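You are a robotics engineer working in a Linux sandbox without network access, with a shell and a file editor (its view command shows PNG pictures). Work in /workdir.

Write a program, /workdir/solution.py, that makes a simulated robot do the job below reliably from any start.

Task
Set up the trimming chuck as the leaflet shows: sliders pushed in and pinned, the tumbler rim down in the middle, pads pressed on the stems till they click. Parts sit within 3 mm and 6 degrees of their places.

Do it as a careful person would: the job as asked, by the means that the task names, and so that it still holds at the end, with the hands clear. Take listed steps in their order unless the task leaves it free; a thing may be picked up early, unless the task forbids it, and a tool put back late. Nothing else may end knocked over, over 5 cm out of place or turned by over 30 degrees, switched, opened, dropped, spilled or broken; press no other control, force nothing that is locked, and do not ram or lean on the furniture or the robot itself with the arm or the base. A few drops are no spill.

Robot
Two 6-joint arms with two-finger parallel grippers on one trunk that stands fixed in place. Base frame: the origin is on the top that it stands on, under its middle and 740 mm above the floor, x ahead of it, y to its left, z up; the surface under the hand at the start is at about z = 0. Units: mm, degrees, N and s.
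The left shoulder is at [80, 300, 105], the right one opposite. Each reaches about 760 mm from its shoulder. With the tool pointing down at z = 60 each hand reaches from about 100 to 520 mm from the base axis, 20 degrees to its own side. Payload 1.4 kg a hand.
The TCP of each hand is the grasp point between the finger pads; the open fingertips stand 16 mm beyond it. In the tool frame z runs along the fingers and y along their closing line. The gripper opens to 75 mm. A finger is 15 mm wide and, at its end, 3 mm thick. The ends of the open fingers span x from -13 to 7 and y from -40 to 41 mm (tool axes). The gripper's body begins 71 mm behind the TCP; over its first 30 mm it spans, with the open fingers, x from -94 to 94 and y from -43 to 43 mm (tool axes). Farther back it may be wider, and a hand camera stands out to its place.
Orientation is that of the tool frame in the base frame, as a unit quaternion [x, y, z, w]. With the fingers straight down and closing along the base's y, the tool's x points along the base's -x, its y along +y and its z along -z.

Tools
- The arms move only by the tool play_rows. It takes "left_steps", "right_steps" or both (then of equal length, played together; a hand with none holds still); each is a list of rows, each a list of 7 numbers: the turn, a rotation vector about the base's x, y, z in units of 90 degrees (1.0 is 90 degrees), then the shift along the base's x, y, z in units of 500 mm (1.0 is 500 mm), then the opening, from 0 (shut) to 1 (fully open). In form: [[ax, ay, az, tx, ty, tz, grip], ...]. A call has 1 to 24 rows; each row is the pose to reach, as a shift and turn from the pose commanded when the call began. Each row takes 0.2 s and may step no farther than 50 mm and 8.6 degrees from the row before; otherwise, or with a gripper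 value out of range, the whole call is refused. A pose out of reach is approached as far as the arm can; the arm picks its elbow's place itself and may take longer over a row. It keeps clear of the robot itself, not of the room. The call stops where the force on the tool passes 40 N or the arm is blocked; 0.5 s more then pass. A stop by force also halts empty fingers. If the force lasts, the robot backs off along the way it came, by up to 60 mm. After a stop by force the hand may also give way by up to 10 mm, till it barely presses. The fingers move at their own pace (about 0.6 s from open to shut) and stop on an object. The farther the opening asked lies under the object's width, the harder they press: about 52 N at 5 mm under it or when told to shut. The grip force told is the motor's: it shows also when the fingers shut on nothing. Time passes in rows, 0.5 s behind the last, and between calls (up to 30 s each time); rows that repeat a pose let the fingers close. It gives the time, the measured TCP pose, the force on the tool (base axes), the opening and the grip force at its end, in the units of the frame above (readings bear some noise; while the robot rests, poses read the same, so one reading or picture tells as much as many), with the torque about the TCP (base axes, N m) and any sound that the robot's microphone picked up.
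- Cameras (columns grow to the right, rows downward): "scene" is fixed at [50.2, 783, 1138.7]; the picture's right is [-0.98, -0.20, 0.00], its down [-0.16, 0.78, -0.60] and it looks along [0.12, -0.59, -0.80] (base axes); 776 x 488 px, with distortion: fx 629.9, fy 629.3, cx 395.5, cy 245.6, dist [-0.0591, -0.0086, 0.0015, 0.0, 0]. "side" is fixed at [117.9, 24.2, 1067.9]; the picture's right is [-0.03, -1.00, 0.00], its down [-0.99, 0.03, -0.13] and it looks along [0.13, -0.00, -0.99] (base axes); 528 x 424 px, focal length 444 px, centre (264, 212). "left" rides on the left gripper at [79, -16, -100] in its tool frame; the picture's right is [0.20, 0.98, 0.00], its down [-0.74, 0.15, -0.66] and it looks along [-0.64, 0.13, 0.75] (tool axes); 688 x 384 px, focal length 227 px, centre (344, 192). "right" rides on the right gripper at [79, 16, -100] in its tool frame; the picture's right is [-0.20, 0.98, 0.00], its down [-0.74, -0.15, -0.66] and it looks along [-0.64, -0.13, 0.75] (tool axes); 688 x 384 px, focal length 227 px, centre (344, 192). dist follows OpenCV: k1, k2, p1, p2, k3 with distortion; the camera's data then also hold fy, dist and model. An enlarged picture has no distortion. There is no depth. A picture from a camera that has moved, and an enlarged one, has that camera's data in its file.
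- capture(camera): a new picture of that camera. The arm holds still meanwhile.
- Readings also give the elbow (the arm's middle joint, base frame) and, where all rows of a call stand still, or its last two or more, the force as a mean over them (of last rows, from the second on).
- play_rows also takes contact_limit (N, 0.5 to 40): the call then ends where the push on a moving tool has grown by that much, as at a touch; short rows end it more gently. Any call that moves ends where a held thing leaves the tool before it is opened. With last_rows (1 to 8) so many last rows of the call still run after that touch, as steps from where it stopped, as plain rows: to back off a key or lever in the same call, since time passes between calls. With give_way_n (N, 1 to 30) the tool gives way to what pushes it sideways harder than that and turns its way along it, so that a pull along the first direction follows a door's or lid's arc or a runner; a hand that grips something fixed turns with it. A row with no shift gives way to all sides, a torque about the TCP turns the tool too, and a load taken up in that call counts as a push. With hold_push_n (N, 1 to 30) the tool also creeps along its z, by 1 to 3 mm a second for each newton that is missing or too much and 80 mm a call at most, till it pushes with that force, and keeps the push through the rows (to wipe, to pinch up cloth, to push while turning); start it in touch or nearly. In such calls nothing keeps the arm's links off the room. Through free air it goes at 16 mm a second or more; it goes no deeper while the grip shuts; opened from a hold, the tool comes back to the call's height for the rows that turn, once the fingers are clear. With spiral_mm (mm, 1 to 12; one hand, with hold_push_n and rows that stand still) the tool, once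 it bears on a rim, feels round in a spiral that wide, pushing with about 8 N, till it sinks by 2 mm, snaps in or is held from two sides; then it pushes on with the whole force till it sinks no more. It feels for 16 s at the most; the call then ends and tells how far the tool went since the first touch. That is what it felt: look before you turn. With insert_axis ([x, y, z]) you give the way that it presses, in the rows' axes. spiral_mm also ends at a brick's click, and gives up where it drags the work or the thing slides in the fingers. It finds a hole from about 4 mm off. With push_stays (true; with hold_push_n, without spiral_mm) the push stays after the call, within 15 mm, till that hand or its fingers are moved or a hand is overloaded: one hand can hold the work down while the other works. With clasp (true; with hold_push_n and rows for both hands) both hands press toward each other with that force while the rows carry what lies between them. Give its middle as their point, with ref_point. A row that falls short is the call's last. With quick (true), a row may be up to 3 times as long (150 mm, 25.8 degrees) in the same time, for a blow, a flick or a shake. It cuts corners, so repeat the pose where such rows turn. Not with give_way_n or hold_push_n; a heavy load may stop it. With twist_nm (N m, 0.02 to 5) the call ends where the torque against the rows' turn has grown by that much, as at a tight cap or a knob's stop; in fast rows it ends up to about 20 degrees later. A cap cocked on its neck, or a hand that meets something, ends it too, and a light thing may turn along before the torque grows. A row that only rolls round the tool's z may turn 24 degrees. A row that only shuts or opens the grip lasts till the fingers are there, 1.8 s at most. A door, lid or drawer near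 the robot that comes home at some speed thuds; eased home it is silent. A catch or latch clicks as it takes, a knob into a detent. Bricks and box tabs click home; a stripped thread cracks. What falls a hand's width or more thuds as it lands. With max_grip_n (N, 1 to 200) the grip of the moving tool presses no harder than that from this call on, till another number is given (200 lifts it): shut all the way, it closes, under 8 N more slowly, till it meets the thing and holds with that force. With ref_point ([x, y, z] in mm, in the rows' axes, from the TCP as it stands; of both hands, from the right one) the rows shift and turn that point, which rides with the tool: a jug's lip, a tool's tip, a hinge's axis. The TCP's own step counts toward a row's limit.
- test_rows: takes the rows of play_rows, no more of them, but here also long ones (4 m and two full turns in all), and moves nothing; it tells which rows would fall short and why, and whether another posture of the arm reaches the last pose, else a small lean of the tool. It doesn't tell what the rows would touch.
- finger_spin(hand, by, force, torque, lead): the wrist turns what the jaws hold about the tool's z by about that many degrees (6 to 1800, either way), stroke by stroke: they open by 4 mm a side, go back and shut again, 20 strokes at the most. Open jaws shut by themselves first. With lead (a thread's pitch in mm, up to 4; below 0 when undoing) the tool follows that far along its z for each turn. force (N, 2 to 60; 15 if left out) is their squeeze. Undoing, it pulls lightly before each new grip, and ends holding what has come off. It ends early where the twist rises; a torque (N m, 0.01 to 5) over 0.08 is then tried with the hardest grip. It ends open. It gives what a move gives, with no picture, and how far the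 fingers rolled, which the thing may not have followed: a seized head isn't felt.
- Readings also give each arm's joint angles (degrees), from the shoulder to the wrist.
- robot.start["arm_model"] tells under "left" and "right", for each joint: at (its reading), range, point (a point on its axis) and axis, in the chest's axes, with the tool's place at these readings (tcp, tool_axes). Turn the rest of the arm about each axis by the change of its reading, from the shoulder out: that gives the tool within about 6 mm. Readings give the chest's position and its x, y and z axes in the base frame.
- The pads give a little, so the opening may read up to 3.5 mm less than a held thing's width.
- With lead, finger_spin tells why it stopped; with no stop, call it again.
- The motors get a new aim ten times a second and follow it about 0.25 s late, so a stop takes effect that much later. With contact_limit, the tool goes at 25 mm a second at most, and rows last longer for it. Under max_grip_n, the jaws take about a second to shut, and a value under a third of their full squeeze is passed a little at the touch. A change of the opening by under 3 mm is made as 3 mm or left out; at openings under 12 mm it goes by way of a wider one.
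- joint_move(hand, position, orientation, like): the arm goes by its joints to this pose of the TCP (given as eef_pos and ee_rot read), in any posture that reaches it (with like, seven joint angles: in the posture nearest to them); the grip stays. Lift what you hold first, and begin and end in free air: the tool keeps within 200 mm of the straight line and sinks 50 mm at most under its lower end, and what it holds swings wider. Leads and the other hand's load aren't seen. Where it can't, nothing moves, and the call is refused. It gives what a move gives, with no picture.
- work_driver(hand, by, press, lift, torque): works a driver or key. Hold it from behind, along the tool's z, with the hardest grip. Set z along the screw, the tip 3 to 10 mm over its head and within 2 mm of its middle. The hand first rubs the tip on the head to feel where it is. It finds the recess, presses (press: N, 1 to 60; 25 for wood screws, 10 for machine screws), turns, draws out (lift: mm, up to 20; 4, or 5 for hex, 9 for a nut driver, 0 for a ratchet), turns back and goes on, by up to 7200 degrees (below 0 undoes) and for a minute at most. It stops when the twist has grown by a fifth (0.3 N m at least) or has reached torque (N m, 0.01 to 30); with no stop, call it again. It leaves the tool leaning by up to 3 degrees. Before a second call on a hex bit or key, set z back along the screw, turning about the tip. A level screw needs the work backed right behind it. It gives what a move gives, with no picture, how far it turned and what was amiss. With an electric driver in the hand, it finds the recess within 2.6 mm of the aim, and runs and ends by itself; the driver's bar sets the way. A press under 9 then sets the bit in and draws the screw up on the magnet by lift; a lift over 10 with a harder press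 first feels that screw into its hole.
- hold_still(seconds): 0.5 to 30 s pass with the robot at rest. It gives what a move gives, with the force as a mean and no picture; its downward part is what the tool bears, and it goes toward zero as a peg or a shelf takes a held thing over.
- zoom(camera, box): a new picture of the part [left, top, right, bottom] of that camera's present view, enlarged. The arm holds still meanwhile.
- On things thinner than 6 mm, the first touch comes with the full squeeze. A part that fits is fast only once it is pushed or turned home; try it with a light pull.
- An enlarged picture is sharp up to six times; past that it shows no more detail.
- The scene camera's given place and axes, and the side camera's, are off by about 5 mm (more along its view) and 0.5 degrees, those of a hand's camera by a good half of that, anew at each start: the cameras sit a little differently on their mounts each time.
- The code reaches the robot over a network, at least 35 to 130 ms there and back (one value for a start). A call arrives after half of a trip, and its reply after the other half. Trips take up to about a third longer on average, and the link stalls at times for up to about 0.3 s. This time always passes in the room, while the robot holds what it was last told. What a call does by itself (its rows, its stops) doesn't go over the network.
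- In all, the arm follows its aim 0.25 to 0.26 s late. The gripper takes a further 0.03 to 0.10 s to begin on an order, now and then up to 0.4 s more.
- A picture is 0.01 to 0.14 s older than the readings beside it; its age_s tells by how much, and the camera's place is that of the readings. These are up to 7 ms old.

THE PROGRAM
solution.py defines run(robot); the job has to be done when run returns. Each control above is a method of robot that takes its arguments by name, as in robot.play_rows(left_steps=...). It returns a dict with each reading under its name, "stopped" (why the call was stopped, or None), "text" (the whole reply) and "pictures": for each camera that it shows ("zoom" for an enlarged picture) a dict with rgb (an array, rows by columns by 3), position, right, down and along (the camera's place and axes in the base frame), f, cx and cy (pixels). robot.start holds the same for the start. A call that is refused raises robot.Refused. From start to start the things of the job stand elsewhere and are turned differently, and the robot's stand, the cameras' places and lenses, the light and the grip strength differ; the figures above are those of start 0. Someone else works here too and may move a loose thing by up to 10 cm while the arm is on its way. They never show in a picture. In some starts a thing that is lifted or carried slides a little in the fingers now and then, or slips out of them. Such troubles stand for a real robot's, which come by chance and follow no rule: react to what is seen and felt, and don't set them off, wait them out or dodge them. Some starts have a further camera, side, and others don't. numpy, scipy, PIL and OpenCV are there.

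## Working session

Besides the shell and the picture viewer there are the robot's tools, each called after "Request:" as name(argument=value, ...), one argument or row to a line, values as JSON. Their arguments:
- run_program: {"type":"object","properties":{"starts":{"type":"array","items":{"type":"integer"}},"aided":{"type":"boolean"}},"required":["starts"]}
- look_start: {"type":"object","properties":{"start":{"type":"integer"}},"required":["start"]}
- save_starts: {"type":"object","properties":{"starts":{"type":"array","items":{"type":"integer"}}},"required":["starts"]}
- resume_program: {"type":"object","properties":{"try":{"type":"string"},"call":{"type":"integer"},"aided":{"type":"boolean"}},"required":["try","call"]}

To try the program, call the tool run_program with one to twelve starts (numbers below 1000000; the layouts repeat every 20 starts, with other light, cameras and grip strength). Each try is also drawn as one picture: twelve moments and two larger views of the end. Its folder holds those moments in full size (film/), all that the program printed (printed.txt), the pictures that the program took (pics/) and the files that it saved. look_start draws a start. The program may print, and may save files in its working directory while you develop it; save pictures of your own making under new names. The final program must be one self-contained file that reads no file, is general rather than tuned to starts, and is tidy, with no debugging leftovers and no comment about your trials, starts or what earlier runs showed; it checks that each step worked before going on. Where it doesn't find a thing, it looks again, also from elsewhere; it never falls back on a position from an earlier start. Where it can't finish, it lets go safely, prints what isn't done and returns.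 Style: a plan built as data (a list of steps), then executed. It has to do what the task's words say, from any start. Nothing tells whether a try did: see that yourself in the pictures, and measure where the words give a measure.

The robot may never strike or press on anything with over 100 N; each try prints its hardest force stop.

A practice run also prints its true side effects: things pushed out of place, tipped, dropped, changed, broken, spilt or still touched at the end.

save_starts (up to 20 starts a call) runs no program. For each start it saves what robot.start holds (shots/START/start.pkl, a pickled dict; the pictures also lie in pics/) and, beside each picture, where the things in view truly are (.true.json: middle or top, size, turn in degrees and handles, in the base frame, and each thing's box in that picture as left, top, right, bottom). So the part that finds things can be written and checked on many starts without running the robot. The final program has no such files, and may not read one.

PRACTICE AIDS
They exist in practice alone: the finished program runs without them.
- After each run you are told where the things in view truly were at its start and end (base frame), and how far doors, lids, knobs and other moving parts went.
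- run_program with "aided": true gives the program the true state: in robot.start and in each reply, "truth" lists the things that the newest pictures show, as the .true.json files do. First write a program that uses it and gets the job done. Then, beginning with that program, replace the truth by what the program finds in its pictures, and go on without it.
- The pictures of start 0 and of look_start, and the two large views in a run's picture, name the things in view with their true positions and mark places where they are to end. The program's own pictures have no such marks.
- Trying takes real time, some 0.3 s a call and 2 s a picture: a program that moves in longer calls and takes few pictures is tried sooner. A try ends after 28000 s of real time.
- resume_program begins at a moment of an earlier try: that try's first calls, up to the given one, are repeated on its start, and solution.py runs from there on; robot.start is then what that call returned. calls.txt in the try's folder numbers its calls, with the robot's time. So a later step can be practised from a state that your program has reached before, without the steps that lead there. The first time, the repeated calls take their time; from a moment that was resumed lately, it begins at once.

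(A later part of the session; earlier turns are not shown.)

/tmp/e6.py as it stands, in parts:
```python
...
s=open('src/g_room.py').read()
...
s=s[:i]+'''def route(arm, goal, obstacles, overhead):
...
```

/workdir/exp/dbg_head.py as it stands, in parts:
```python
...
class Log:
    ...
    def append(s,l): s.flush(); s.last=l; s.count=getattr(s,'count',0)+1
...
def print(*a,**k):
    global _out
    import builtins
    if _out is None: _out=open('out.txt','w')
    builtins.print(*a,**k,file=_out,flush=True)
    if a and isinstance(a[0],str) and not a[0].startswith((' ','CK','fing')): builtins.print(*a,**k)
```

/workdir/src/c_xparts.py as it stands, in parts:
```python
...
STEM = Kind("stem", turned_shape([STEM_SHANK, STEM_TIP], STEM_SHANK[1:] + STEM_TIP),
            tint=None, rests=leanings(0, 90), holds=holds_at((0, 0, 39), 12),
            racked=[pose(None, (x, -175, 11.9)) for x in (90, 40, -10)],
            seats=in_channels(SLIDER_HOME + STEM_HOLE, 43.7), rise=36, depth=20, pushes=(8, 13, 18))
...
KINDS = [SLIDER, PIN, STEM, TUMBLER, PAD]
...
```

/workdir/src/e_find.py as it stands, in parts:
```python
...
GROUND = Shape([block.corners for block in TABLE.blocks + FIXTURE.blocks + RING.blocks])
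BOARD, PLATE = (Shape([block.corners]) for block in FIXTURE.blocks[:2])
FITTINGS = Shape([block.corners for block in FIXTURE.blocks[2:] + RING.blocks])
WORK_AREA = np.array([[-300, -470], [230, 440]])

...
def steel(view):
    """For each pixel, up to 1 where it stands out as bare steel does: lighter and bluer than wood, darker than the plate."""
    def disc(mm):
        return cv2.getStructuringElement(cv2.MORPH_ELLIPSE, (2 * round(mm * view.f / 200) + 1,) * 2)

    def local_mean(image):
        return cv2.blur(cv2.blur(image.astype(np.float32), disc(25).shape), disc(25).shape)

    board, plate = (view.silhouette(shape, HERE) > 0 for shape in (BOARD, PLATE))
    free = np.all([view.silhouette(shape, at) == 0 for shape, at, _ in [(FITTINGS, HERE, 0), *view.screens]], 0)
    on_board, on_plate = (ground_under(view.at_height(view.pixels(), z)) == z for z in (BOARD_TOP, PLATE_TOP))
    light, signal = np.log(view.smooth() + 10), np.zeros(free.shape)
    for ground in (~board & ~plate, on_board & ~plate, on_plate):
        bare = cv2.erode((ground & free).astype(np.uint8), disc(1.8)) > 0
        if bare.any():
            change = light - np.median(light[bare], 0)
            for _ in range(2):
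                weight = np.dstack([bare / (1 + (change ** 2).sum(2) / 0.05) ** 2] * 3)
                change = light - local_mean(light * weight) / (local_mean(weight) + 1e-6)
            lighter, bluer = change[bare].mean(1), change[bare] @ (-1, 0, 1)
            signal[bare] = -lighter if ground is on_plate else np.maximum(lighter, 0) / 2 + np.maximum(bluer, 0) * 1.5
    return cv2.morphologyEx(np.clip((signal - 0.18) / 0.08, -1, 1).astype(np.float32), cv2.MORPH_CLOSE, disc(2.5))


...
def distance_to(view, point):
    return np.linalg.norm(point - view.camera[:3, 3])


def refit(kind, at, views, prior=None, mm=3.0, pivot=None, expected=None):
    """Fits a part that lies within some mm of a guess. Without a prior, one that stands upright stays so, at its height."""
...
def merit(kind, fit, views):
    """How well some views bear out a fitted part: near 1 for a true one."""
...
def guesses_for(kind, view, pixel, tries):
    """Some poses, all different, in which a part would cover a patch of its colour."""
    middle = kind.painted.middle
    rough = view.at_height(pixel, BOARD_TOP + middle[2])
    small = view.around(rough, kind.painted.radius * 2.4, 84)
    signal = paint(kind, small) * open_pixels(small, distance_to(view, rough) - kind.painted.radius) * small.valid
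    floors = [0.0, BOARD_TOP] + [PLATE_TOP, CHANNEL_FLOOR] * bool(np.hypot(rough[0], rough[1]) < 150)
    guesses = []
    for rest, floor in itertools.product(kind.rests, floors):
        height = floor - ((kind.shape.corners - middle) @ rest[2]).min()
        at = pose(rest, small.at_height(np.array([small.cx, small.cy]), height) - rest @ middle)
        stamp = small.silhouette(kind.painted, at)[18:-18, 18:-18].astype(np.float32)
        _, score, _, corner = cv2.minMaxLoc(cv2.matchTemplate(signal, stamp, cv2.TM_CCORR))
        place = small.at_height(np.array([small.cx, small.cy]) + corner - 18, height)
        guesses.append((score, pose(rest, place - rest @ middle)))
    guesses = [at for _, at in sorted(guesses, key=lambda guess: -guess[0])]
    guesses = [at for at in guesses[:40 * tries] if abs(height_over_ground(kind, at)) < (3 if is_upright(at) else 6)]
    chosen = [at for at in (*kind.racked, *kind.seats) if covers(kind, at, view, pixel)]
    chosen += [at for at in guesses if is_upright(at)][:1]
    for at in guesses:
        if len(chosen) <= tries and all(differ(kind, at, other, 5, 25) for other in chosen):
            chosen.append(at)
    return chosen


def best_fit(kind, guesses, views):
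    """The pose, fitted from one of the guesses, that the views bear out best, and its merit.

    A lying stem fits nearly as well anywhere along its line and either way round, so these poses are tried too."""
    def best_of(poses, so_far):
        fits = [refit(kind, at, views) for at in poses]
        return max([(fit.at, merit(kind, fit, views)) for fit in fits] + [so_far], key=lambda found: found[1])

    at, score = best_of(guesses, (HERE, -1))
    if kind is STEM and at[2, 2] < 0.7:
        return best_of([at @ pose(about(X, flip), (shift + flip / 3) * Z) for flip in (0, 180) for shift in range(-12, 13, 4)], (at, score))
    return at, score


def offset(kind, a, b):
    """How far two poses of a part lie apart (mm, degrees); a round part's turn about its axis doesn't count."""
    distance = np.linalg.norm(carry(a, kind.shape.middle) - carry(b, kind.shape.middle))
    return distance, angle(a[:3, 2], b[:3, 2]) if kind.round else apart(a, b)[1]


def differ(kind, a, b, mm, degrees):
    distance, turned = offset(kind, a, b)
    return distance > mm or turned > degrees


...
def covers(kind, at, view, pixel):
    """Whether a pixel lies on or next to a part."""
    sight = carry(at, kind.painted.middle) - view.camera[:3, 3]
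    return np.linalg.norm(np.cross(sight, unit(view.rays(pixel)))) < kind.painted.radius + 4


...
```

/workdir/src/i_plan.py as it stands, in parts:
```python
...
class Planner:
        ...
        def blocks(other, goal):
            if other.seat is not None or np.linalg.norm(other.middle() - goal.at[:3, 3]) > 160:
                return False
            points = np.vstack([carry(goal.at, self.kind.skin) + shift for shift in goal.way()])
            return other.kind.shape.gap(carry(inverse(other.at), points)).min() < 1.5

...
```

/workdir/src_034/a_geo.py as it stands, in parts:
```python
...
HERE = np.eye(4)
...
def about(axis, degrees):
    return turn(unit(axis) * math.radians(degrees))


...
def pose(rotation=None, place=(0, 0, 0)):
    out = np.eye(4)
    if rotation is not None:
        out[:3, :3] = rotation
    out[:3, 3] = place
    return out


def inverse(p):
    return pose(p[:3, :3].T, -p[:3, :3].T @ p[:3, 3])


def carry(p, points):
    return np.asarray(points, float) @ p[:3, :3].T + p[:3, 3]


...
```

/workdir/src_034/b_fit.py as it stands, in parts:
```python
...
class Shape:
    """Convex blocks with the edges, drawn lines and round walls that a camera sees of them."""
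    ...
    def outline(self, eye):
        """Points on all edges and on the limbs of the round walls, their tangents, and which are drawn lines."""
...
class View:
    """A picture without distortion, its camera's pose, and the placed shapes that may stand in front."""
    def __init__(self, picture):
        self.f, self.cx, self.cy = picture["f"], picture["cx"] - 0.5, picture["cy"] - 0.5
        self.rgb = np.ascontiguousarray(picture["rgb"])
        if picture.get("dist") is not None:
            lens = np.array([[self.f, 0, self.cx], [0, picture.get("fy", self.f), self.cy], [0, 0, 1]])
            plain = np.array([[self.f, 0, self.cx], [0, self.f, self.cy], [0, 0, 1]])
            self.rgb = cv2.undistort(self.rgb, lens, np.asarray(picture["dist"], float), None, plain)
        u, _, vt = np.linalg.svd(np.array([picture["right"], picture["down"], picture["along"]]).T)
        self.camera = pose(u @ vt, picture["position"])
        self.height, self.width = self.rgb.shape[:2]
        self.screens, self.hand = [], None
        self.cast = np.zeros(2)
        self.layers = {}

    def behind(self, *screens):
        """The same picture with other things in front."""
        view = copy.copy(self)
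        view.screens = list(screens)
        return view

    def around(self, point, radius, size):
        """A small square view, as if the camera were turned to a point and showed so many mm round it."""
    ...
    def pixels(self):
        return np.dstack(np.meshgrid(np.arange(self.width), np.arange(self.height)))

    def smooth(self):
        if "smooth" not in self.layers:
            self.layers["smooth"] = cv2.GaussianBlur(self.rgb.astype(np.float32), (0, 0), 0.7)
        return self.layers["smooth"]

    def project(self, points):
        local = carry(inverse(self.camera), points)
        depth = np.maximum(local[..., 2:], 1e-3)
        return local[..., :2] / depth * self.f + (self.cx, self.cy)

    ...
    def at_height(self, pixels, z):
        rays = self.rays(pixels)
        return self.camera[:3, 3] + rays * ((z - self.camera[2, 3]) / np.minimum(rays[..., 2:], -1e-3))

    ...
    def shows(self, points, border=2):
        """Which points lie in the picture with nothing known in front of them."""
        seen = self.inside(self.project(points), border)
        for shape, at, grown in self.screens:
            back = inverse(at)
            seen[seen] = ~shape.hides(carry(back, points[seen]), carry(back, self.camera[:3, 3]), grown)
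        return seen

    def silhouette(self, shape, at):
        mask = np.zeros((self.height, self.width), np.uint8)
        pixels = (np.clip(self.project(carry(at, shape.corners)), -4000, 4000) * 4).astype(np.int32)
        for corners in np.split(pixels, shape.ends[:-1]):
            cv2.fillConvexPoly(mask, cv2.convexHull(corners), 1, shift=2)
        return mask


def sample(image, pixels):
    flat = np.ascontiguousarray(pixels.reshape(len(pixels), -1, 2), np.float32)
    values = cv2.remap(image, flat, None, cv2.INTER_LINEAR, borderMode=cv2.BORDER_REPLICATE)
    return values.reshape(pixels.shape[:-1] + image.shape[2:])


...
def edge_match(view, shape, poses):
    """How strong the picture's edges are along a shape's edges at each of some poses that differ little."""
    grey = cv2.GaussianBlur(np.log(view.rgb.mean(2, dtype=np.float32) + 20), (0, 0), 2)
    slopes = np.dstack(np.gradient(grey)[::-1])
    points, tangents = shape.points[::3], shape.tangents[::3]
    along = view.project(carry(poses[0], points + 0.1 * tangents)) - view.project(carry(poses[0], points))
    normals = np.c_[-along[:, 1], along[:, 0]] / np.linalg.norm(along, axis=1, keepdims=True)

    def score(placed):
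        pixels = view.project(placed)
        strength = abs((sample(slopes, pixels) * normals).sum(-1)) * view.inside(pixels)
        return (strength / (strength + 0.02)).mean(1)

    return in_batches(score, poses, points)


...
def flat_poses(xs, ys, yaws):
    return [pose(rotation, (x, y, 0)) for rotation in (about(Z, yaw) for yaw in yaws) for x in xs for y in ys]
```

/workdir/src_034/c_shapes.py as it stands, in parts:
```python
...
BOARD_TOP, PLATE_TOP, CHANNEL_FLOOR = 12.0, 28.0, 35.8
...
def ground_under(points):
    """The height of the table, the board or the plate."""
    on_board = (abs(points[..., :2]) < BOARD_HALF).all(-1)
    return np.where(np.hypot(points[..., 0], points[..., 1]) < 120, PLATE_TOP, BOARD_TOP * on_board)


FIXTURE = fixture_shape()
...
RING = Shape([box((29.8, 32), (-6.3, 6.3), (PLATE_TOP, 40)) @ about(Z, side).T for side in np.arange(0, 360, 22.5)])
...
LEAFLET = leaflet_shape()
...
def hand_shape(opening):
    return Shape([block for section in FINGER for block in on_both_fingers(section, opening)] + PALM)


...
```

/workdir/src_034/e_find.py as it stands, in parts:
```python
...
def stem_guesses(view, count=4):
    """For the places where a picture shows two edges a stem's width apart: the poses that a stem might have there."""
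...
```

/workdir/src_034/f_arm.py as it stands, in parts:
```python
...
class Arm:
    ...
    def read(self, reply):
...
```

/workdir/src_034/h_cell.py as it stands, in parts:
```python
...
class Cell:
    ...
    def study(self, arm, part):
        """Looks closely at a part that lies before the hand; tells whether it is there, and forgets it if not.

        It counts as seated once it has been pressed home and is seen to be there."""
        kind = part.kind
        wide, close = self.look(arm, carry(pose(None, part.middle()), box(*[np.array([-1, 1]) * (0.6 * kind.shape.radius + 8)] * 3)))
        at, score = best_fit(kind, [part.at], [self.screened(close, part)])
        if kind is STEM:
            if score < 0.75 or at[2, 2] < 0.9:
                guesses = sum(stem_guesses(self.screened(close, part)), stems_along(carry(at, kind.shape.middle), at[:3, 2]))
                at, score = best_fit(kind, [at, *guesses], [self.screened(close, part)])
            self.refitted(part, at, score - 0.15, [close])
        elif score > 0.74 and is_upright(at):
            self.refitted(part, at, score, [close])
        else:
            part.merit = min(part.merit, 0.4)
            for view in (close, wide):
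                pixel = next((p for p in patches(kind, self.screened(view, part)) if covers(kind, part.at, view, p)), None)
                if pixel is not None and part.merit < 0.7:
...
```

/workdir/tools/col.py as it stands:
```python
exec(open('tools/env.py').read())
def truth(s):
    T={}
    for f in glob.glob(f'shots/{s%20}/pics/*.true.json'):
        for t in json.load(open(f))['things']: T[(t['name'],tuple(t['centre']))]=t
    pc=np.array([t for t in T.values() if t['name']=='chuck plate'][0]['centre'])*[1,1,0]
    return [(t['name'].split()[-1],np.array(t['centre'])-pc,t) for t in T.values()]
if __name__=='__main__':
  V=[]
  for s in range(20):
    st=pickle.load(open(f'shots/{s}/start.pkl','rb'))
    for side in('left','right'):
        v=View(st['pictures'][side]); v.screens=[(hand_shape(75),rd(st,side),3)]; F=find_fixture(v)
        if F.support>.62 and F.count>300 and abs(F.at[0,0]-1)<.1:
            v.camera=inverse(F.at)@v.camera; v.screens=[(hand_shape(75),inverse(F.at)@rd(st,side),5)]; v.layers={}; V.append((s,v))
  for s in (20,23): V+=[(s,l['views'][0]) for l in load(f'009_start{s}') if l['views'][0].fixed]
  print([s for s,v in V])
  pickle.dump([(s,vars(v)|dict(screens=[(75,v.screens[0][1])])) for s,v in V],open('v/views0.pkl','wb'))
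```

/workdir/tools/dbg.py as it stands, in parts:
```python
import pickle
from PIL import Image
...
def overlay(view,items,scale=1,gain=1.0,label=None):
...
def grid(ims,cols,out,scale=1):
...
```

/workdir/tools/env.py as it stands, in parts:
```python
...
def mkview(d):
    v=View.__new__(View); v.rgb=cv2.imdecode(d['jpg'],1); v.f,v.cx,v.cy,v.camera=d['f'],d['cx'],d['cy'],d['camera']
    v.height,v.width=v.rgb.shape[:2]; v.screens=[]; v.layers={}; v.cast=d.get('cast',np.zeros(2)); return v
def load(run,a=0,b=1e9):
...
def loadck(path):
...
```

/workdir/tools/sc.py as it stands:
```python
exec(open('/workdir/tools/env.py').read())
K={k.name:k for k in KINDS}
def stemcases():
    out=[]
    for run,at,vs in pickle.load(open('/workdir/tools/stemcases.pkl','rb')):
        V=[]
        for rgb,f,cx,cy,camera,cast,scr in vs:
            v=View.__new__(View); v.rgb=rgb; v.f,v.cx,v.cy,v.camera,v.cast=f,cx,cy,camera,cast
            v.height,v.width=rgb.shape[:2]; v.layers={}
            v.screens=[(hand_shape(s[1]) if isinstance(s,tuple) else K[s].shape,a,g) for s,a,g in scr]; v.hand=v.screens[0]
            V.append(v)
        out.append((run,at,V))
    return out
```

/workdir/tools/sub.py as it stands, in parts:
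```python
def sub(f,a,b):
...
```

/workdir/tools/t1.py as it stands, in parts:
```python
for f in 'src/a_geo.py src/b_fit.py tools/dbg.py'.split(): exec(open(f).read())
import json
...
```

```bash
cd /workdir; for s in 2 9 13; do echo "== $s"; sed -n '/DROP/,$p' runs/035_start$s/out.txt | grep -E "id stem|study stem|take|put|Trouble|cannot|regard|closed" | cut -c1-130 | head -$([ $s = 2 ] && echo 30 || echo 48); done
```

```text
== 2
Trouble with 'set stem 1 in its slider': the right arm was stopped: the thing left the tool
   id stem new [77.  3. 58.] tilt 0 merit 0.06 views 1
   id stem new [ 89. -32.  58.] tilt 0 merit 0.26 views 1
   id stem new [-52.  24.  36.] tilt 89 merit 0.43 views 1
   id stem new [100. -32.  58.] tilt 0 merit 0.28 views 1
   id stem new [-52.  30.  32.] tilt 90 merit 0.44 views 1
   id stem new [128. -35.   7.] tilt 94 merit 0.36 views 1
   id stem new [124. -25.  42.] tilt 0 merit 0.29 views 1
   id stem new [-17. -36.  58.] tilt 0 merit 0.20 views 1
   id stem new [ 81. -39.  36.] tilt 90 merit 0.45 views 1
   id stem new [-11. -21.  58.] tilt 0 merit 0.11 views 1
   id stem known [ 83. -33.  34.] tilt 92 merit 0.46 views 2
   id stem new [-297.  155.    4.] tilt 89 merit 0.48 views 1
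   id stem new [-21. -35.  74.] tilt 0 merit 0.16 views 1
   id stem new [-75. -73.  41.] tilt 83 merit 0.34 views 1
   id stem new [-31. -40.  58.] tilt 0 merit 0.28 views 1
   id stem known [-292.  156.    3.] tilt 90 merit 0.40 views 2
   id stem new [41.  0. 74.] tilt 0 merit 0.20 views 1
   id stem new [-99. -57.  33.] tilt 89 merit 0.48 views 1
   id stem new [-100.   39.   58.] tilt 0 merit 0.07 views 1
   id stem known [-99. -58.  33.] tilt 87 merit 0.27 views 2
   id stem new [ 156. -205.   30.] tilt 0 merit 0.17 views 1
   id stem new [ -29. -237.   19.] tilt 99 merit 0.44 views 1
   id stem new [-67. -42.  58.] tilt 0 merit 0.31 views 1
   id stem new [-42. -53.  58.] tilt 0 merit 0.28 views 1
   id stem new [ 64. -44.  36.] tilt 89 merit 0.40 views 1
   id stem new [-53.  28.  34.] tilt 96 merit 0.40 views 1
   id stem new [-83. -68.  58.] tilt 0 merit 0.07 views 1
   id stem new [-77. -29.  58.] tilt 0 merit 0.18 views 1
   id stem new [-29. -44.  58.] tilt 0 merit 0.07 views 1
== 9
Trouble with 'set stem 2 in its slider': the right arm was stopped: the thing left the tool
   id stem new [ 67. -35.  35.] tilt 93 merit 0.43 views 1
   id stem new [-54.  25.  35.] tilt 95 merit 0.44 views 1
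   id stem new [  38. -126.   42.] tilt 0 merit 0.58 views 1
   id stem known [  53. -121.   18.] tilt 91 merit 0.71 views 2
 take stem [  90.  -175.    41.9] right to 1 cost 2.8 lean 20
   study stem [  90.41 -174.83   41.73] tilt 0 merit 0.95 first 0.95 
   study stem [  90.5  -174.77   41.74] tilt 0 merit 0.96 first 0.96 
   closed 10.6 49.7 [-0.06  0.    0.91]
   regard 0.95 241 [ 0.42 -0.09 -1.  ] [ 0.19  0.4  -0.07] trim [ 0.08 -0.81  0.93]
 put stem 1 [-20.5   35.51  43.7 ] tilt 0
   regard 0.96 243 [ 0.17  0.04 -0.23] [-0.02 -0.07  0.01] trim [ 0.11  0.2  -0.46]
   regard 0.92 159 [-0.01 -0.   -0.11] [-0.01 -0.42  0.  ] trim [-0.11  0.47  0.34]
   study stem [-20.78  35.23  73.62] tilt 0 merit 0.92 first 0.92 seat 1 True [-0.09  0.26 -0.08] 0.2
 take stem [  53.39 -120.51   17.59] right to None cost 10.6 lean 91
   id stem known [  53. -121.   18.] tilt 90 merit 0.74 views 3
   study stem [  53.23 -120.66   17.94] tilt 90 merit 0.74 first 0.74 
   id stem known [  53. -121.   18.] tilt 90 merit 0.78 views 3
   study stem [  53.26 -120.55   18.17] tilt 90 merit 0.78 first 0.77 
   closed 58.8 49.4 [ 0.77  0.   -1.04]
   regard 0.91 250 [-0.04  0.03 -0.15] [-0.17  0.01  0.14] trim [ 0.3   1.29 -0.65]
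 put stem None [  54.09 -278.58   18.88] tilt 91
   id stem known [  46. -251.   16.] tilt 96 merit 0.65 views 1
   id stem known [  45. -250.   18.] tilt 91 merit 0.73 views 2
   study stem [  45.02 -250.45   17.92] tilt 91 merit 0.73 first 0.63 
 take stem [  45.02 -250.45   17.92] right to None cost 28.2 lean 80
   id stem known [  45. -250.   18.] tilt 90 merit 0.73 views 3
   study stem [  45.15 -250.39   17.65] tilt 90 merit 0.73 first 0.66 
   id stem known [  45. -250.   18.] tilt 90 merit 0.75 views 3
   study stem [  45.14 -250.39   17.74] tilt 90 merit 0.75 first 0.77 
   closed 10.6 49.5 [-0.36  0.    0.3 ]
   regard 0.87 210 [ 1.24 -0.13 -1.26] [-0.03 -0.14 -0.16] trim [ 0.56 -0.24 -1.01]
 put stem None [  73.98 -242.24   18.  ] tilt 90
   id stem known [  43. -249.   16.] tilt 90 merit 0.75 views 1
   study stem [  43.48 -248.88   16.44] tilt 90 merit 0.75 first 0.49 
 take stem [  43.48 -248.88   16.44] right to None cost 30.2 lean 90
   id stem known [  43. -249.   18.] tilt 90 merit 0.78 views 2
   study stem [  42.53 -248.99   17.67] tilt 90 merit 0.78 first 0.80 
   id stem known [  42. -249.   18.] tilt 90 merit 0.78 views 3
   study stem [  42.4  -249.05   17.97] tilt 90 merit 0.78 first 0.79 
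   closed 10.6 49.9 [-0.67  0.   -0.34]
   regard 0.90 208 [-0.27 -0.01  0.06] [-0.   -0.43  0.04] trim [ 0.58  1.3  -0.84]
 put stem None [  73.98 -242.24   18.  ] tilt 90
   id stem known [  45. -251.   17.] tilt 90 merit 0.80 views 1
   study stem [  44.86 -250.55   16.56] tilt 90 merit 0.80 first 0.80 
 take stem [  44.86 -250.55   16.56] right to None cost 29.7 lean 90
   id stem known [  45. -251.   17.] tilt 90 merit 0.81 views 2
   study stem [  44.63 -250.56   16.9 ] tilt 90 merit 0.81 first 0.81 
== 13
Trouble with 'set stem 1 in its slider': the right arm was stopped: the thing left the tool
   id stem new [  29. -151.   42.] tilt 0 merit 0.41 views 1
   id stem new [-32. -23.  58.] tilt 0 merit 0.28 views 1
   id stem new [  32. -148.   42.] tilt 0 merit 0.48 views 1
   id stem new [-58.  38.  36.] tilt 85 merit 0.45 views 1
   id stem known [  47. -144.   18.] tilt 91 merit 0.42 views 2
   id stem new [-263.  -35.    6.] tilt 87 merit 0.44 views 1
   id stem new [ 53. -32.  33.] tilt 90 merit 0.48 views 1
   id stem known [ 29. -54.  58.] tilt 0 merit 0.30 views 2
   id stem new [ 51. -39.  35.] tilt 96 merit 0.46 views 1
   id stem new [-314. -314.    8.] tilt 91 merit 0.32 views 1
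   id stem new [-302. -454.    6.] tilt 92 merit 0.40 views 1
   id stem new [-268.  -39.   30.] tilt 0 merit 0.27 views 1
   id stem known [ 54. -38.  39.] tilt 99 merit 0.42 views 2
   id stem new [ -30. -116.   58.] tilt 0 merit 0.38 views 1
   id stem new [ 97. -57.  34.] tilt 94 merit 0.32 views 1
   id stem new [ 87. -32.  37.] tilt 86 merit 0.41 views 1
   id stem new [  37. -148.   16.] tilt 92 merit 0.52 views 1
   id stem known [  47. -149.   20.] tilt 92 merit 0.53 views 2
   id stem new [-271.  -23.   30.] tilt 0 merit 0.40 views 1
   id stem new [ 88. -35.  34.] tilt 93 merit 0.37 views 1
   id stem new [-58.  39.  35.] tilt 84 merit 0.43 views 1
   id stem new [  48. -145.   16.] tilt 89 merit 0.47 views 1
   id stem known [  47. -147.   18.] tilt 92 merit 0.47 views 2
   id stem new [-255. -279.    7.] tilt 87 merit 0.26 views 1
   id stem new [  47. -143.   18.] tilt 90 merit 0.45 views 1
   id stem new [ 64. -40.  37.] tilt 85 merit 0.43 views 1
   id stem known [  47. -142.   18.] tilt 90 merit 0.43 views 2
   id stem new [ 88. -33.  38.] tilt 86 merit 0.44 views 1
   id stem new [-20.  -6.  41.] tilt 100 merit 0.36 views 1
   id stem new [101. -20.   7.] tilt 86 merit 0.35 views 1
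   id stem new [-16. -36.  58.] tilt 0 merit 0.23 views 1
   id stem new [-68.  78.   6.] tilt 91 merit 0.40 views 1
   id stem new [  47. -148.   17.] tilt 88 merit 0.59 views 1
   id stem new [48. -3. 58.] tilt 0 merit 0.09 views 1
   id stem known [  47. -149.   23.] tilt 99 merit 0.50 views 2
   id stem new [  48. -147.   17.] tilt 90 merit 0.54 views 1
   id stem new [-61.   1.  34.] tilt 91 merit 0.17 views 1
   id stem known [  47. -146.   18.] tilt 90 merit 0.75 views 2
 take stem [  90.  -175.    41.9] right to 2 cost 2.3 lean 10
   study stem [  90.19 -174.93   41.69] tilt 0 merit 0.93 first 0.93 
   study stem [  90.16 -174.94   41.79] tilt 0 merit 0.91 first 0.91 
   closed 10.8 52.5 [-0.32  0.   -0.59]
   regard 0.96 240 [-0.13 -0.14 -0.02] [ 0.13 -0.07 -0.02] trim [ 0.12 -0.4  -0.32]
 put stem 2 [-20.5  -35.51  43.7 ] tilt 0
   regard 0.94 238 [-0.06 -0.02  0.18] [-0.08  0.26  0.01] trim [0.18 0.37 0.09]
   regard 0.94 159 [-0.05 -0.05  0.02] [ 0.02 -0.14 -0.  ] trim [-0.96  0.19 -0.02]
   study stem [-20.96 -35.6   73.31] tilt 0 merit 0.91 first 0.91 seat 2 True [ 0.19 -0.33 -0.39] 0.2
```

```bash
cd /workdir; cat tools/rnd.py; ls runs/035_start9/ck_* | tr '\n' ' ' | sed 's#runs/035_start9/##g'
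```

```text
# rnd.py KIND SEED N : random awkward placements, prints failures
exec(open('tools/pl.py').read().rsplit("if __name__",1)[0])
import io,contextlib
rng=np.random.default_rng(int(sys.argv[2])); kind={k.name:k for k in KINDS}[sys.argv[1]]; bad=0; T=0; L=[]
for it in range(int(sys.argv[3])):
    lay=int(rng.choice([0,1,3,4,5,13,15])); cell=mkcell(lay)
    j0=rng.integers(len(kind.seats)); p=cell.of_kind(kind)[j0]; home=p.middle()[:2]
    for k in KINDS[:KINDS.index(kind)+1]:
        for j,o in enumerate(cell.of_kind(k)): o.at=k.seats[j]; o.seat=j
    p.seat=None
    while 1:
        rest=[r for r in kind.rests if abs(r[2,2])<.2 or abs(r[2,2])>.99 and kind not in(PIN,STEM) and (r[2,2]>0 or kind is PAD)]
        rest=rest[rng.integers(len(rest))] if rng.random()<.6 or kind in (PIN,STEM) else about(Z,rng.uniform(0,360))
        spot=home+rng.uniform(-75,75,2) if rng.random()<.5 else home*rng.random()+rng.normal(0,40,2); p.at=resting(kind,rest,spot)
        ob=Obstacles([(FIXTURE,HERE,0),(RING,HERE,0),(LEAFLET,cell.leaflet,0)]+[(o.kind.shape,o.at,0) for o in cell.parts if o is not p])
        if ob.room(carry(p.at,kind.skin),np.zeros(len(kind.skin)))>-.3: break
    t0=time.time(); o=playout(cell,[kind]); T+=time.time()-t0; L.append(len(o.split()))
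    if 'FAIL' in o or '~' in o or L[-1]>3: bad+='FAIL' in o; print(lay,np.round(spot),'tilt %.0f yaw %.0f'%(angle(rest[:,2],Z),np.degrees(np.arctan2(rest[1,2],rest[0,2]))),o[:150].replace('no hand can bring a ',''),'%.0fs'%(time.time()-t0),flush=True)
print(kind.name,'failed',bad,'of',it+1,'time %.0f'%T)
ck_101.pkl ck_129.pkl ck_158.pkl ck_186.pkl ck_207.pkl ck_241.pkl ck_268.pkl ck_320.pkl ck_34.pkl ck_341.pkl ck_362.pkl ck_382.pkl ck_402.pkl ck_423.pkl ck_443.pkl ck_465.pkl ck_490.pkl ck_522.pkl ck_542.pkl ck_565.pkl ck_566.pkl ck_67.pkl 
```

```bash
cd /workdir; cat tools/pl.py | head -50; nproc; (timeout 400 python tools/rnd.py stem 1 10 > /tmp/r1 2>&1 &  timeout 400 python tools/rnd.py stem 2 10 > /tmp/r2 2>&1; wait); cut -c1-200 /tmp/r1 /tmp/r2
```

```text
exec(open('tools/col.py').read().split("if __name__")[0])
class FakeRobot: n=0
def part_pose(kind,c,t,lean_dir=None):
    R=about(Z,t["yaw"])
    if t['tilt']:
        if abs(t['tilt'])>60: R=about(Z,t["yaw"]+float(os.environ.get("SG",90)))@about(Y,t["tilt"])
        else:
            d=unit([c[0]*(abs(c[0])>125),c[1]*(abs(c[1])>290),0]) if abs(c[0])>125 or abs(c[1])>290 else X
            R=about(np.cross(Z,d),t['tilt'])@R
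    return pose(R,c-R@kind.shape.middle)
def mkcell(s):
    r=FakeRobot(); r.start=pickle.load(open(f'shots/{s}/start.pkl','rb')); cell=Fitter(r); cell.wary=False
    T=truth(s); pc=np.array([t for n,c,t in T if n=='plate'][0]['centre'])*[1,1,0]
    for a in cell.arms: a.calibration.restart(pose(None,-pc)); a.calibration.sightings=[1]; a.q=PARKED[a.side]
    n,c,t=([x for x in T if x[0]=='leaflet']+[(0,np.array([270,0,0]),dict(yaw=-90))])[0]; R=about(Z,t['yaw']+90); cell.leaflet=pose(R,c*[1,1,0]-R@[96,0,0])
    cell.parts=[Part(k,part_pose(k,c,t),.9,[]) for k in KINDS for n,c,t in T if n==k.name]
    cell.search=cell.revisit=lambda *a:0
    return cell
def playout(cell,kinds=None):
    out=[]
    for k in kinds or KINDS:
        for i in range(10):
            if not cell.free_seats(k): break
            try: g=cell.next_grasp(k)
            except Setback as e:
                out.append('FAIL(%s)'%e); cell.parts=[p for p in cell.parts if p.kind is not k]+[Part(k,a,.9,[]) for a in k.seats]
                for j,p in enumerate(cell.of_kind(k)): p.seat=j
                break
            p=g.part; j=g.goal.seat
            out.append('%s%s%s:%.0f/%.0f'%(p.kind.name[:2],j if j is not None else '[%.0f,%.0f T%.0f]'%(*g.goal.at[:2,3],angle(g.goal.at[:3,2],Z)),g.arm.side[0].upper(),g.cost,angle(g.hold.tool[:3,2],-Z)*np.sign(g.hold.tool[2,0])*-1))
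            p.at=g.goal.settled; p.seat=j; out[-1]+='~'*g.hold.askew
    return ' '.join(out)
if __name__=='__main__':
  print([(k.name,len(k.holds)) for k in KINDS])
  for s in [int(a) for a in sys.argv[1:]]:
    cell=mkcell(s); t0=time.time(); o=playout(cell)
    print(s,'%.0fs'%(time.time()-t0),o,flush=True)
2
1 [ 128. -169.] tilt 90 yaw 135 st[16,-258 T90]R:13/90~ st[53,-279 T90]R:29/90 st0L:14/-50 13s
0 [  38. -148.] tilt 90 yaw -15 st[-116,-129 T90]R:11/-90~ st2R:16/-55 11s
stem failed 0 of 10 time 33
13 [28. 27.] tilt 90 yaw -120 st[-110,241 T90]L:11/90~ st[-87,244 T90]L:28/90 st2R:14/-45 14s
1 [ 48. -46.] tilt 90 yaw 30 st[60,-276 T90]R:12/-90~ st0L:15/-55 10s
stem failed 0 of 10 time 41
```

```bash
cd /workdir; cat > /tmp/mk2.py <<'E'
exec(open('/workdir/tools/env.py').read())
K={k.name:k for k in KINDS}
def screens(l,v,leaf):
    v.hand=(hand_shape(round(l['width'])),l['tool'],1.0)
    return v.behind(v.hand,(LEAFLET,leaf,0),*[(K[n].shape,at,.3) for n,at,m,seat,held in l['parts'] if n!='stem' or seat is not None or any(not differ(STEM,at,h,4,8) for h in STEM.racked)])
cases=[];ims=[]
for run,a,b,p in (('035_start2',200,1200,(-59,-79,45)),('035_start13',200,420,(47,-146,18)),('035_start9',260,335,(53,-121,18))):
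    p=np.array(p,float); ck=sorted(glob.glob(f'/workdir/runs/{run}/ck_*.pkl'))[0].split('ck_')[1][:-4]; leaf=loadck((run,ck)).leaflet
    V=[]
    for l in load(run,a,b):
        for v in l['views']:
            v=screens(l,v,leaf)
            if v.shows(p[None],40)[0] and distance_to(v,p)<290: V.append(v)
    C=[v for v in V if v.f>400]; print(run,len(V),len(C))
    cases.append((run,p,[(v.rgb,v.f,v.cx,v.cy,v.camera,v.cast,[('leaflet' if s is LEAFLET else ('hand',40) if i==0 else next(k.name for k in KINDS if k.shape is s),at,g) for i,(s,at,g) in enumerate(v.screens)]) for v in C]))
    for v in C[:8]:
        sm=v.around(p,50,200); ims+=[sm.rgb.astype(np.uint8),np.dstack([(steel(v.around(p,73,84))*120+128).astype(np.uint8)]*3).repeat(2,0).repeat(2,1)]
grid(ims,8,'v/a.png',0.85)
pickle.dump(cases,open('/workdir/tools/stemclose.pkl','wb'))
E
python /tmp/mk2.py
```

```text
035_start2 94 38
035_start13 34 15
035_start9 20 8
```

View /workdir/v/a.png

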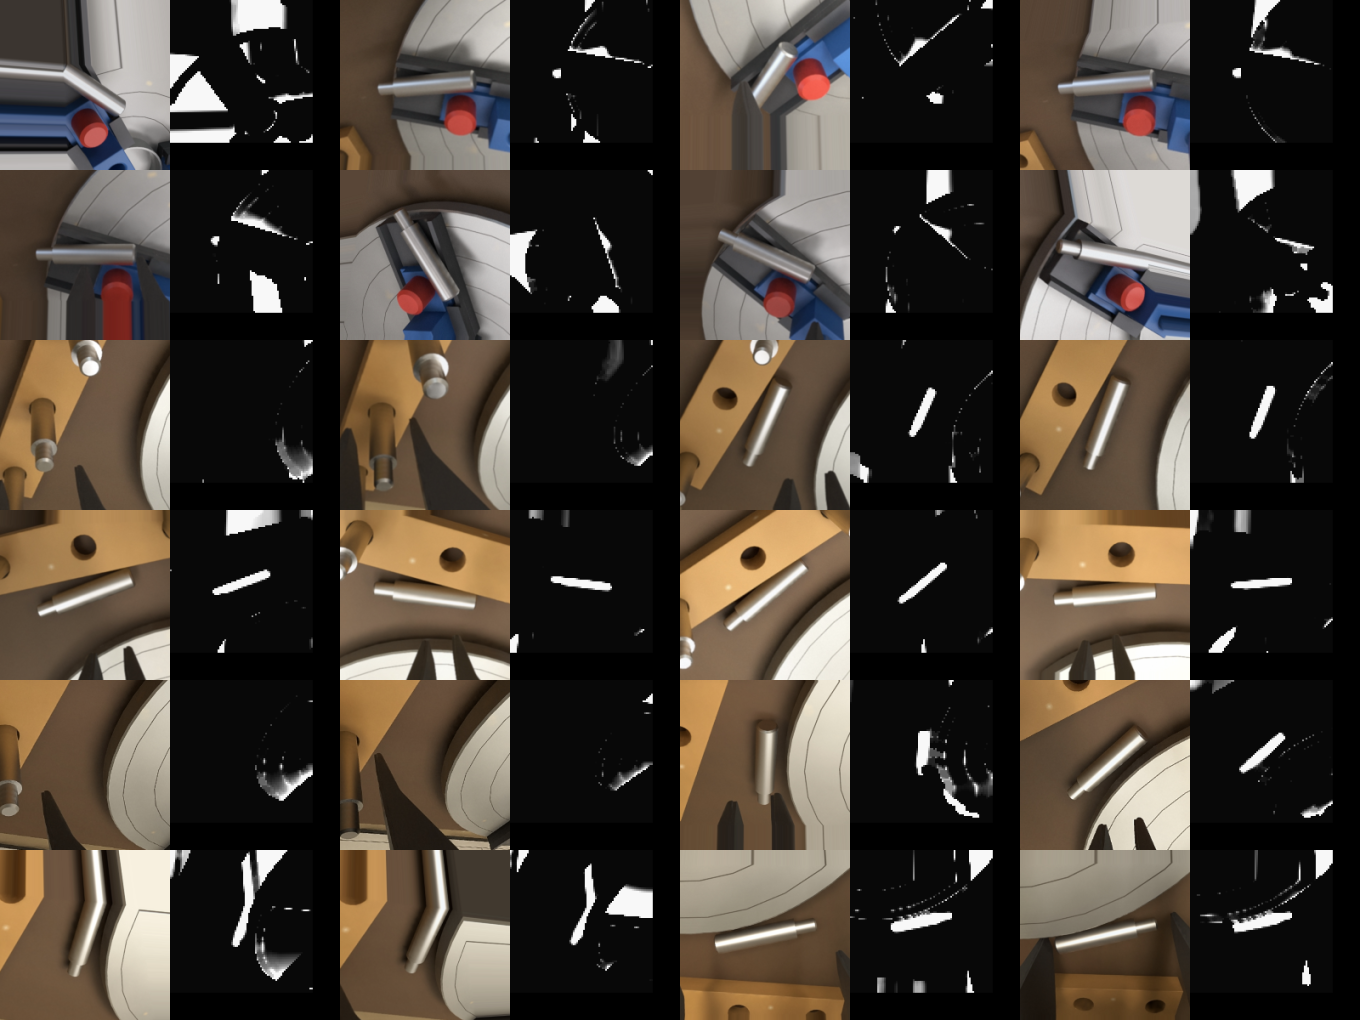

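```bash
cd /workdir; cat > /tmp/e.py <<'E'
exec(open('/workdir/tools/sub.py').read())
sub('src/b_fit.py','''    points, tangents = shape.points[::3], shape.tangents[::3]
''','''    points, tangents, _ = (items[::3] for items in shape.outline(carry(inverse(poses[0]), view.camera[:3, 3])))
''')
sub('src/b_fit.py','''    grey = cv2.GaussianBlur(np.log(view.rgb.mean(2, dtype=np.float32) + 20), (0, 0), 2)
    slopes = np.dstack(np.gradient(grey)[::-1])
''','''    if "slopes" not in view.layers:
        grey = cv2.GaussianBlur(np.log(view.rgb.mean(2, dtype=np.float32) + 20), (0, 0), 2)
        view.layers["slopes"] = np.dstack(np.gradient(grey)[::-1])
''')
sub('src/b_fit.py','sample(slopes, pixels)','sample(view.layers["slopes"], pixels)')
sub('src/b_fit.py','''        self.screens, self.hand = [], None
''','''        self.screens, self.hand, self.valid = [], None, True
''')
sub('tools/env.py','v.screens=[];','v.screens=[]; v.valid=True;')
sub('tools/sc.py','v.layers={}','v.layers={}; v.valid=True')
sub('src/e_find.py','''BOARD, PLATE = (Shape([block.corners]) for block in FIXTURE.blocks[:2])
FITTINGS = Shape([block.corners for block in FIXTURE.blocks[2:] + RING.blocks])
''','''BOARD, PLATE, RACKS, LANES = (Shape([block.corners for block in FIXTURE.blocks[some]]) for some in np.s_[:1, 1:2, 2:4, 4:])
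''')
sub('src/e_find.py','''    board, plate = (view.silhouette(shape, HERE) > 0 for shape in (BOARD, PLATE))
    free = np.all([view.silhouette(shape, at) == 0 for shape, at, _ in [(FITTINGS, HERE, 0), *view.screens]], 0)
    on_board, on_plate = (ground_under(view.at_height(view.pixels(), z)) == z for z in (BOARD_TOP, PLATE_TOP))
    light, signal = np.log(view.smooth() + 10), np.zeros(free.shape)
    for ground in (~board & ~plate, on_board & ~plate, on_plate):
''','''    board, plate, racks, lanes = (view.silhouette(shape, HERE) > 0 for shape in (BOARD, PLATE, RACKS, LANES))
    free = np.all([view.silhouette(shape, at) == 0 for shape, at, _ in [(RING, HERE, 0), *view.screens]], 0) & view.valid
    on_board, on_plate = (~lanes & (ground_under(view.at_height(view.pixels(), z)) == z) for z in (BOARD_TOP, PLATE_TOP))
    light, signal = np.log(view.smooth() + 10), np.zeros(free.shape)
    for ground in (~board & ~plate & ~lanes, on_board & ~plate & ~racks, racks & ~plate, on_plate, lanes):
''')
sub('src/e_find.py','''            signal[bare] = -lighter if ground is on_plate else np.maximum(lighter, 0) / 2 + np.maximum(bluer, 0) * 1.5
''','''            signal[bare] = (-lighter if ground is on_plate else lighter / 3 if ground is lanes
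                            else np.maximum(lighter, 0) / 2 + np.maximum(bluer, 0) * 1.5)
''')
sub('src/e_find.py','lighter and bluer than wood, darker than the plate','darker than the plate, else lighter and bluer')
E
python /tmp/e.py; cat >> tools/sc.py <<'E'
def stemclose():
    out=[]
    for run,p,vs in pickle.load(open('/workdir/tools/stemclose.pkl','rb')):
        V=[]
        for rgb,f,cx,cy,camera,cast,scr in vs:
            v=View.__new__(View); v.rgb=rgb; v.f,v.cx,v.cy,v.camera,v.cast=f,cx,cy,camera,cast
            v.height,v.width=rgb.shape[:2]; v.layers={}; v.valid=True
            v.screens=[(hand_shape(s[1]) if isinstance(s,tuple) else LEAFLET if s=='leaflet' else K[s].shape,a,g) for s,a,g in scr]; v.hand=v.screens[0]
            V.append(v)
        out.append((run,p,V))
    return out
E
sed -i "s/('hand',40) if i==0/('hand',next(w for w in range(0,80) if hand_shape(w) is s)) if i==0/" /tmp/mk2.py
sed -i "s/for run,a,b,p in (('035_start2'/for run,a,b,p in (('034_start2',262,1100,(1,7,39)),('034_start4',215,600,(-66,-177,18)),('034_start4',425,520,(83.8,-110,18)),('034_start13',330,1500,(20,41,40)),('034_start15',2000,3600,(-4,11,39)),('035_start2'/; s/if v.shows(p\[None\],40)\[0\]/if v.shows(p[None],90)[0]/; s/C\[:8\]/C[:4]/" /tmp/mk2.py; python /tmp/mk2.py
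```

```text
034_start2 40 5
034_start4 9 0
034_start4 7 1
034_start13 28 3
034_start15 28 1
035_start2 61 23
035_start13 29 15
035_start9 16 6
```

View /workdir/v/a.png

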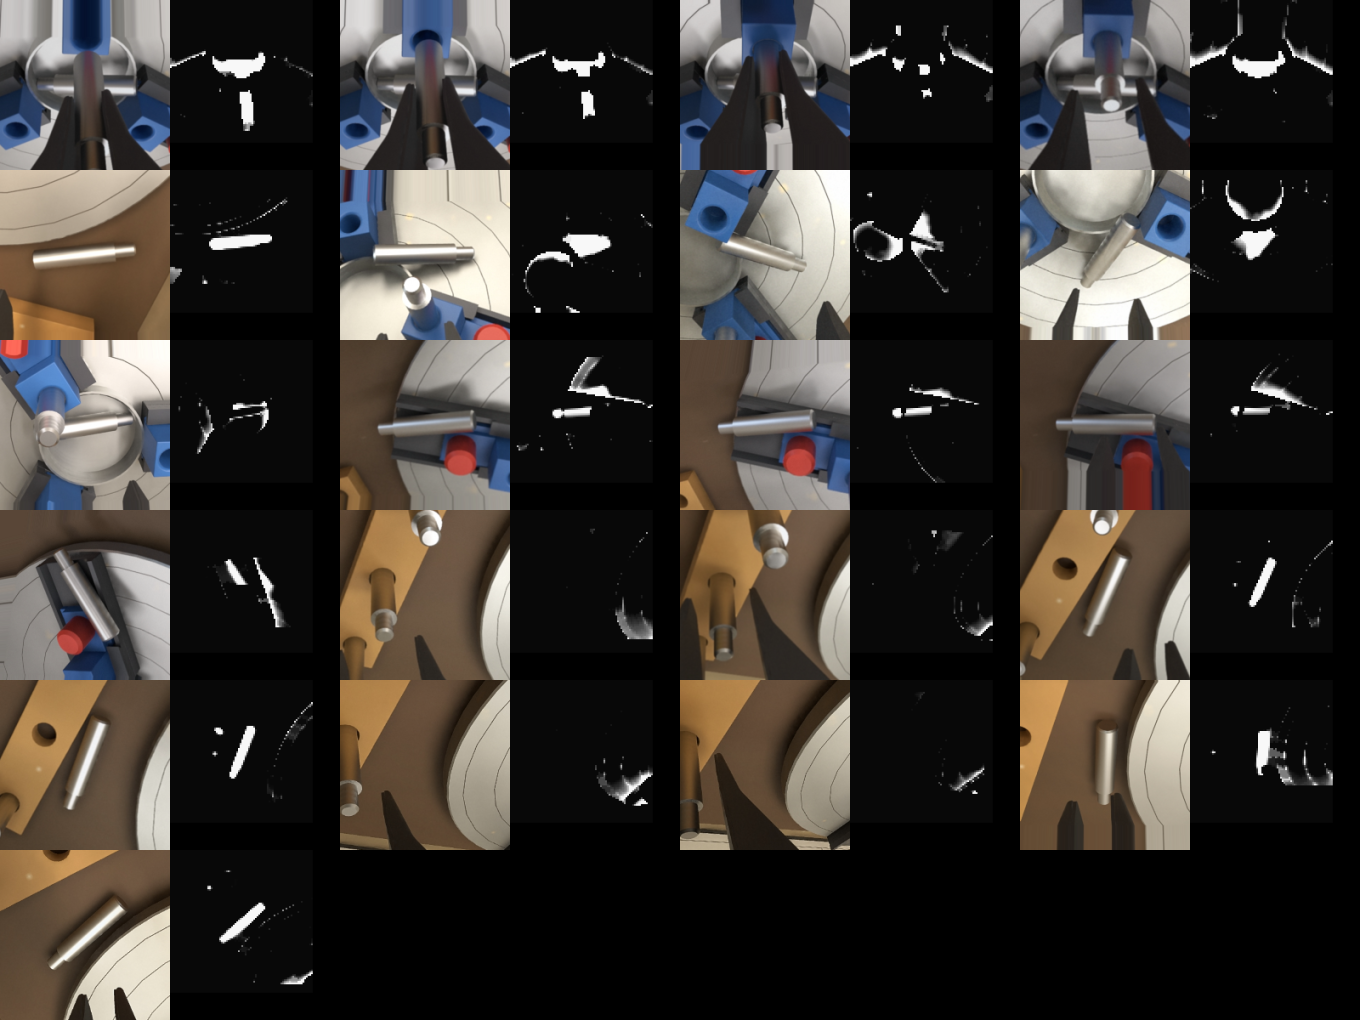

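```bash
cd /workdir; cat > /tmp/e.py <<'E'
exec(open('/workdir/tools/sub.py').read())
s=open('src/e_find.py').read()
a=s.index('def best_fit'); b=s.index('def offset')
open('src/e_find.py','w').write(s[:a]+'''def stem_guesses(view, pixel, tries):
    """Some poses, all different, in which a stem near a pixel would have its outline on the picture's edges."""
    floor = next(z for z in (PLATE_TOP, BOARD_TOP, 0) if ground_under(view.at_height(pixel, z + 6)) >= z)
    middle = view.at_height(pixel, floor + 6 + 5 * (floor == PLATE_TOP))
    small = view.around(middle, 64, 384)
    shifts = np.array(flat_poses(*[np.arange(-24, 25, 1.5)] * 2, [0]))
    found = []
    for yaw in range(0, 360, 5):
        rest = about(Z, yaw) @ about(Y, 90)
        poses = shifts @ pose(rest, middle - rest @ STEM.shape.middle)
        scores = edge_match(small, STEM.shape, poses)
        found.append((scores.max(), poses[scores.argmax()]))
    chosen = [at for at in (*STEM.racked, *STEM.seats) if covers(STEM, at, view, pixel)]
    for _, at in sorted(found, key=lambda guess: -guess[0]):
        if len(chosen) <= tries and all(differ(STEM, at, other, 6, 12) for other in chosen):
            chosen.append(at)
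    return chosen


def best_fit(kind, guesses, views):
    """The pose, fitted from one of the guesses, that the views bear out best, and its merit."""
    fits = [refit(kind, at, views) for at in guesses]
    return max([(fit.at, merit(kind, fit, views)) for fit in fits] + [(HERE, -1)], key=lambda found: found[1])


'''+s[b:])
sub('src/e_find.py','''    middle = kind.painted.middle
''','''    if kind is STEM:
        return stem_guesses(view, pixel, tries)
    middle = kind.painted.middle
''')
E
python /tmp/e.py; cat > /tmp/t3.py <<'E'
exec(open('/workdir/tools/sc.py').read())
rng=np.random.default_rng(0); ims=[]
for run,p,V in stemclose():
    o=[]
    for v in V[:9]:
        px=v.project(p+np.r_[rng.uniform(-12,12,2),0]); t=time.time()
        G=guesses_for(STEM,v,px,6); t=time.time()-t
        a,m=best_fit(STEM,G,[v]); f=refit(STEM,a,[v])
        o.append('%.2f/%.2f(%.0f)'%(m,f.support,np.linalg.norm(carry(a,STEM.shape.middle)-p)))
        if len(o)<7: ims.append(overlay(v.around(p,45,200),[(STEM.shape,a)],label=o[-1]))
    print(run,*o,'%.1fs'%t)
grid(ims,7,'v/a.png',0.9)
E
python /tmp/t3.py
```

```text
034_start2 0.39/0.26(18) 0.48/0.34(5) 0.93/0.93(59) 0.85/0.85(59) 0.90/0.90(50) 1.0s
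034_start4 1.0s
034_start4 0.81/0.86(1) 1.0s
034_start13 0.77/0.77(57) 0.39/0.34(14) 0.54/0.55(4) 1.0s
034_start15 0.41/0.45(8) 0.9s
035_start2 0.66/0.85(1) 0.59/0.70(1) 0.63/0.80(1) 0.46/0.67(4) 0.53/0.69(1) 0.50/0.57(4) 0.65/0.85(2) 0.65/0.84(3) 0.40/0.63(5) 0.9s
035_start13 0.25/0.88(17) 0.17/1.00(20) 0.67/0.71(1) 0.63/0.60(0) 0.61/0.60(2) 0.51/0.54(2) 0.50/0.52(1) 0.54/0.61(2) 0.49/0.58(3) 0.9s
035_start9 0.17/0.45(23) 0.09/0.43(27) 0.52/0.63(1) 0.72/0.82(1) 0.36/0.29(24) 0.34/0.26(25) 0.8s
```

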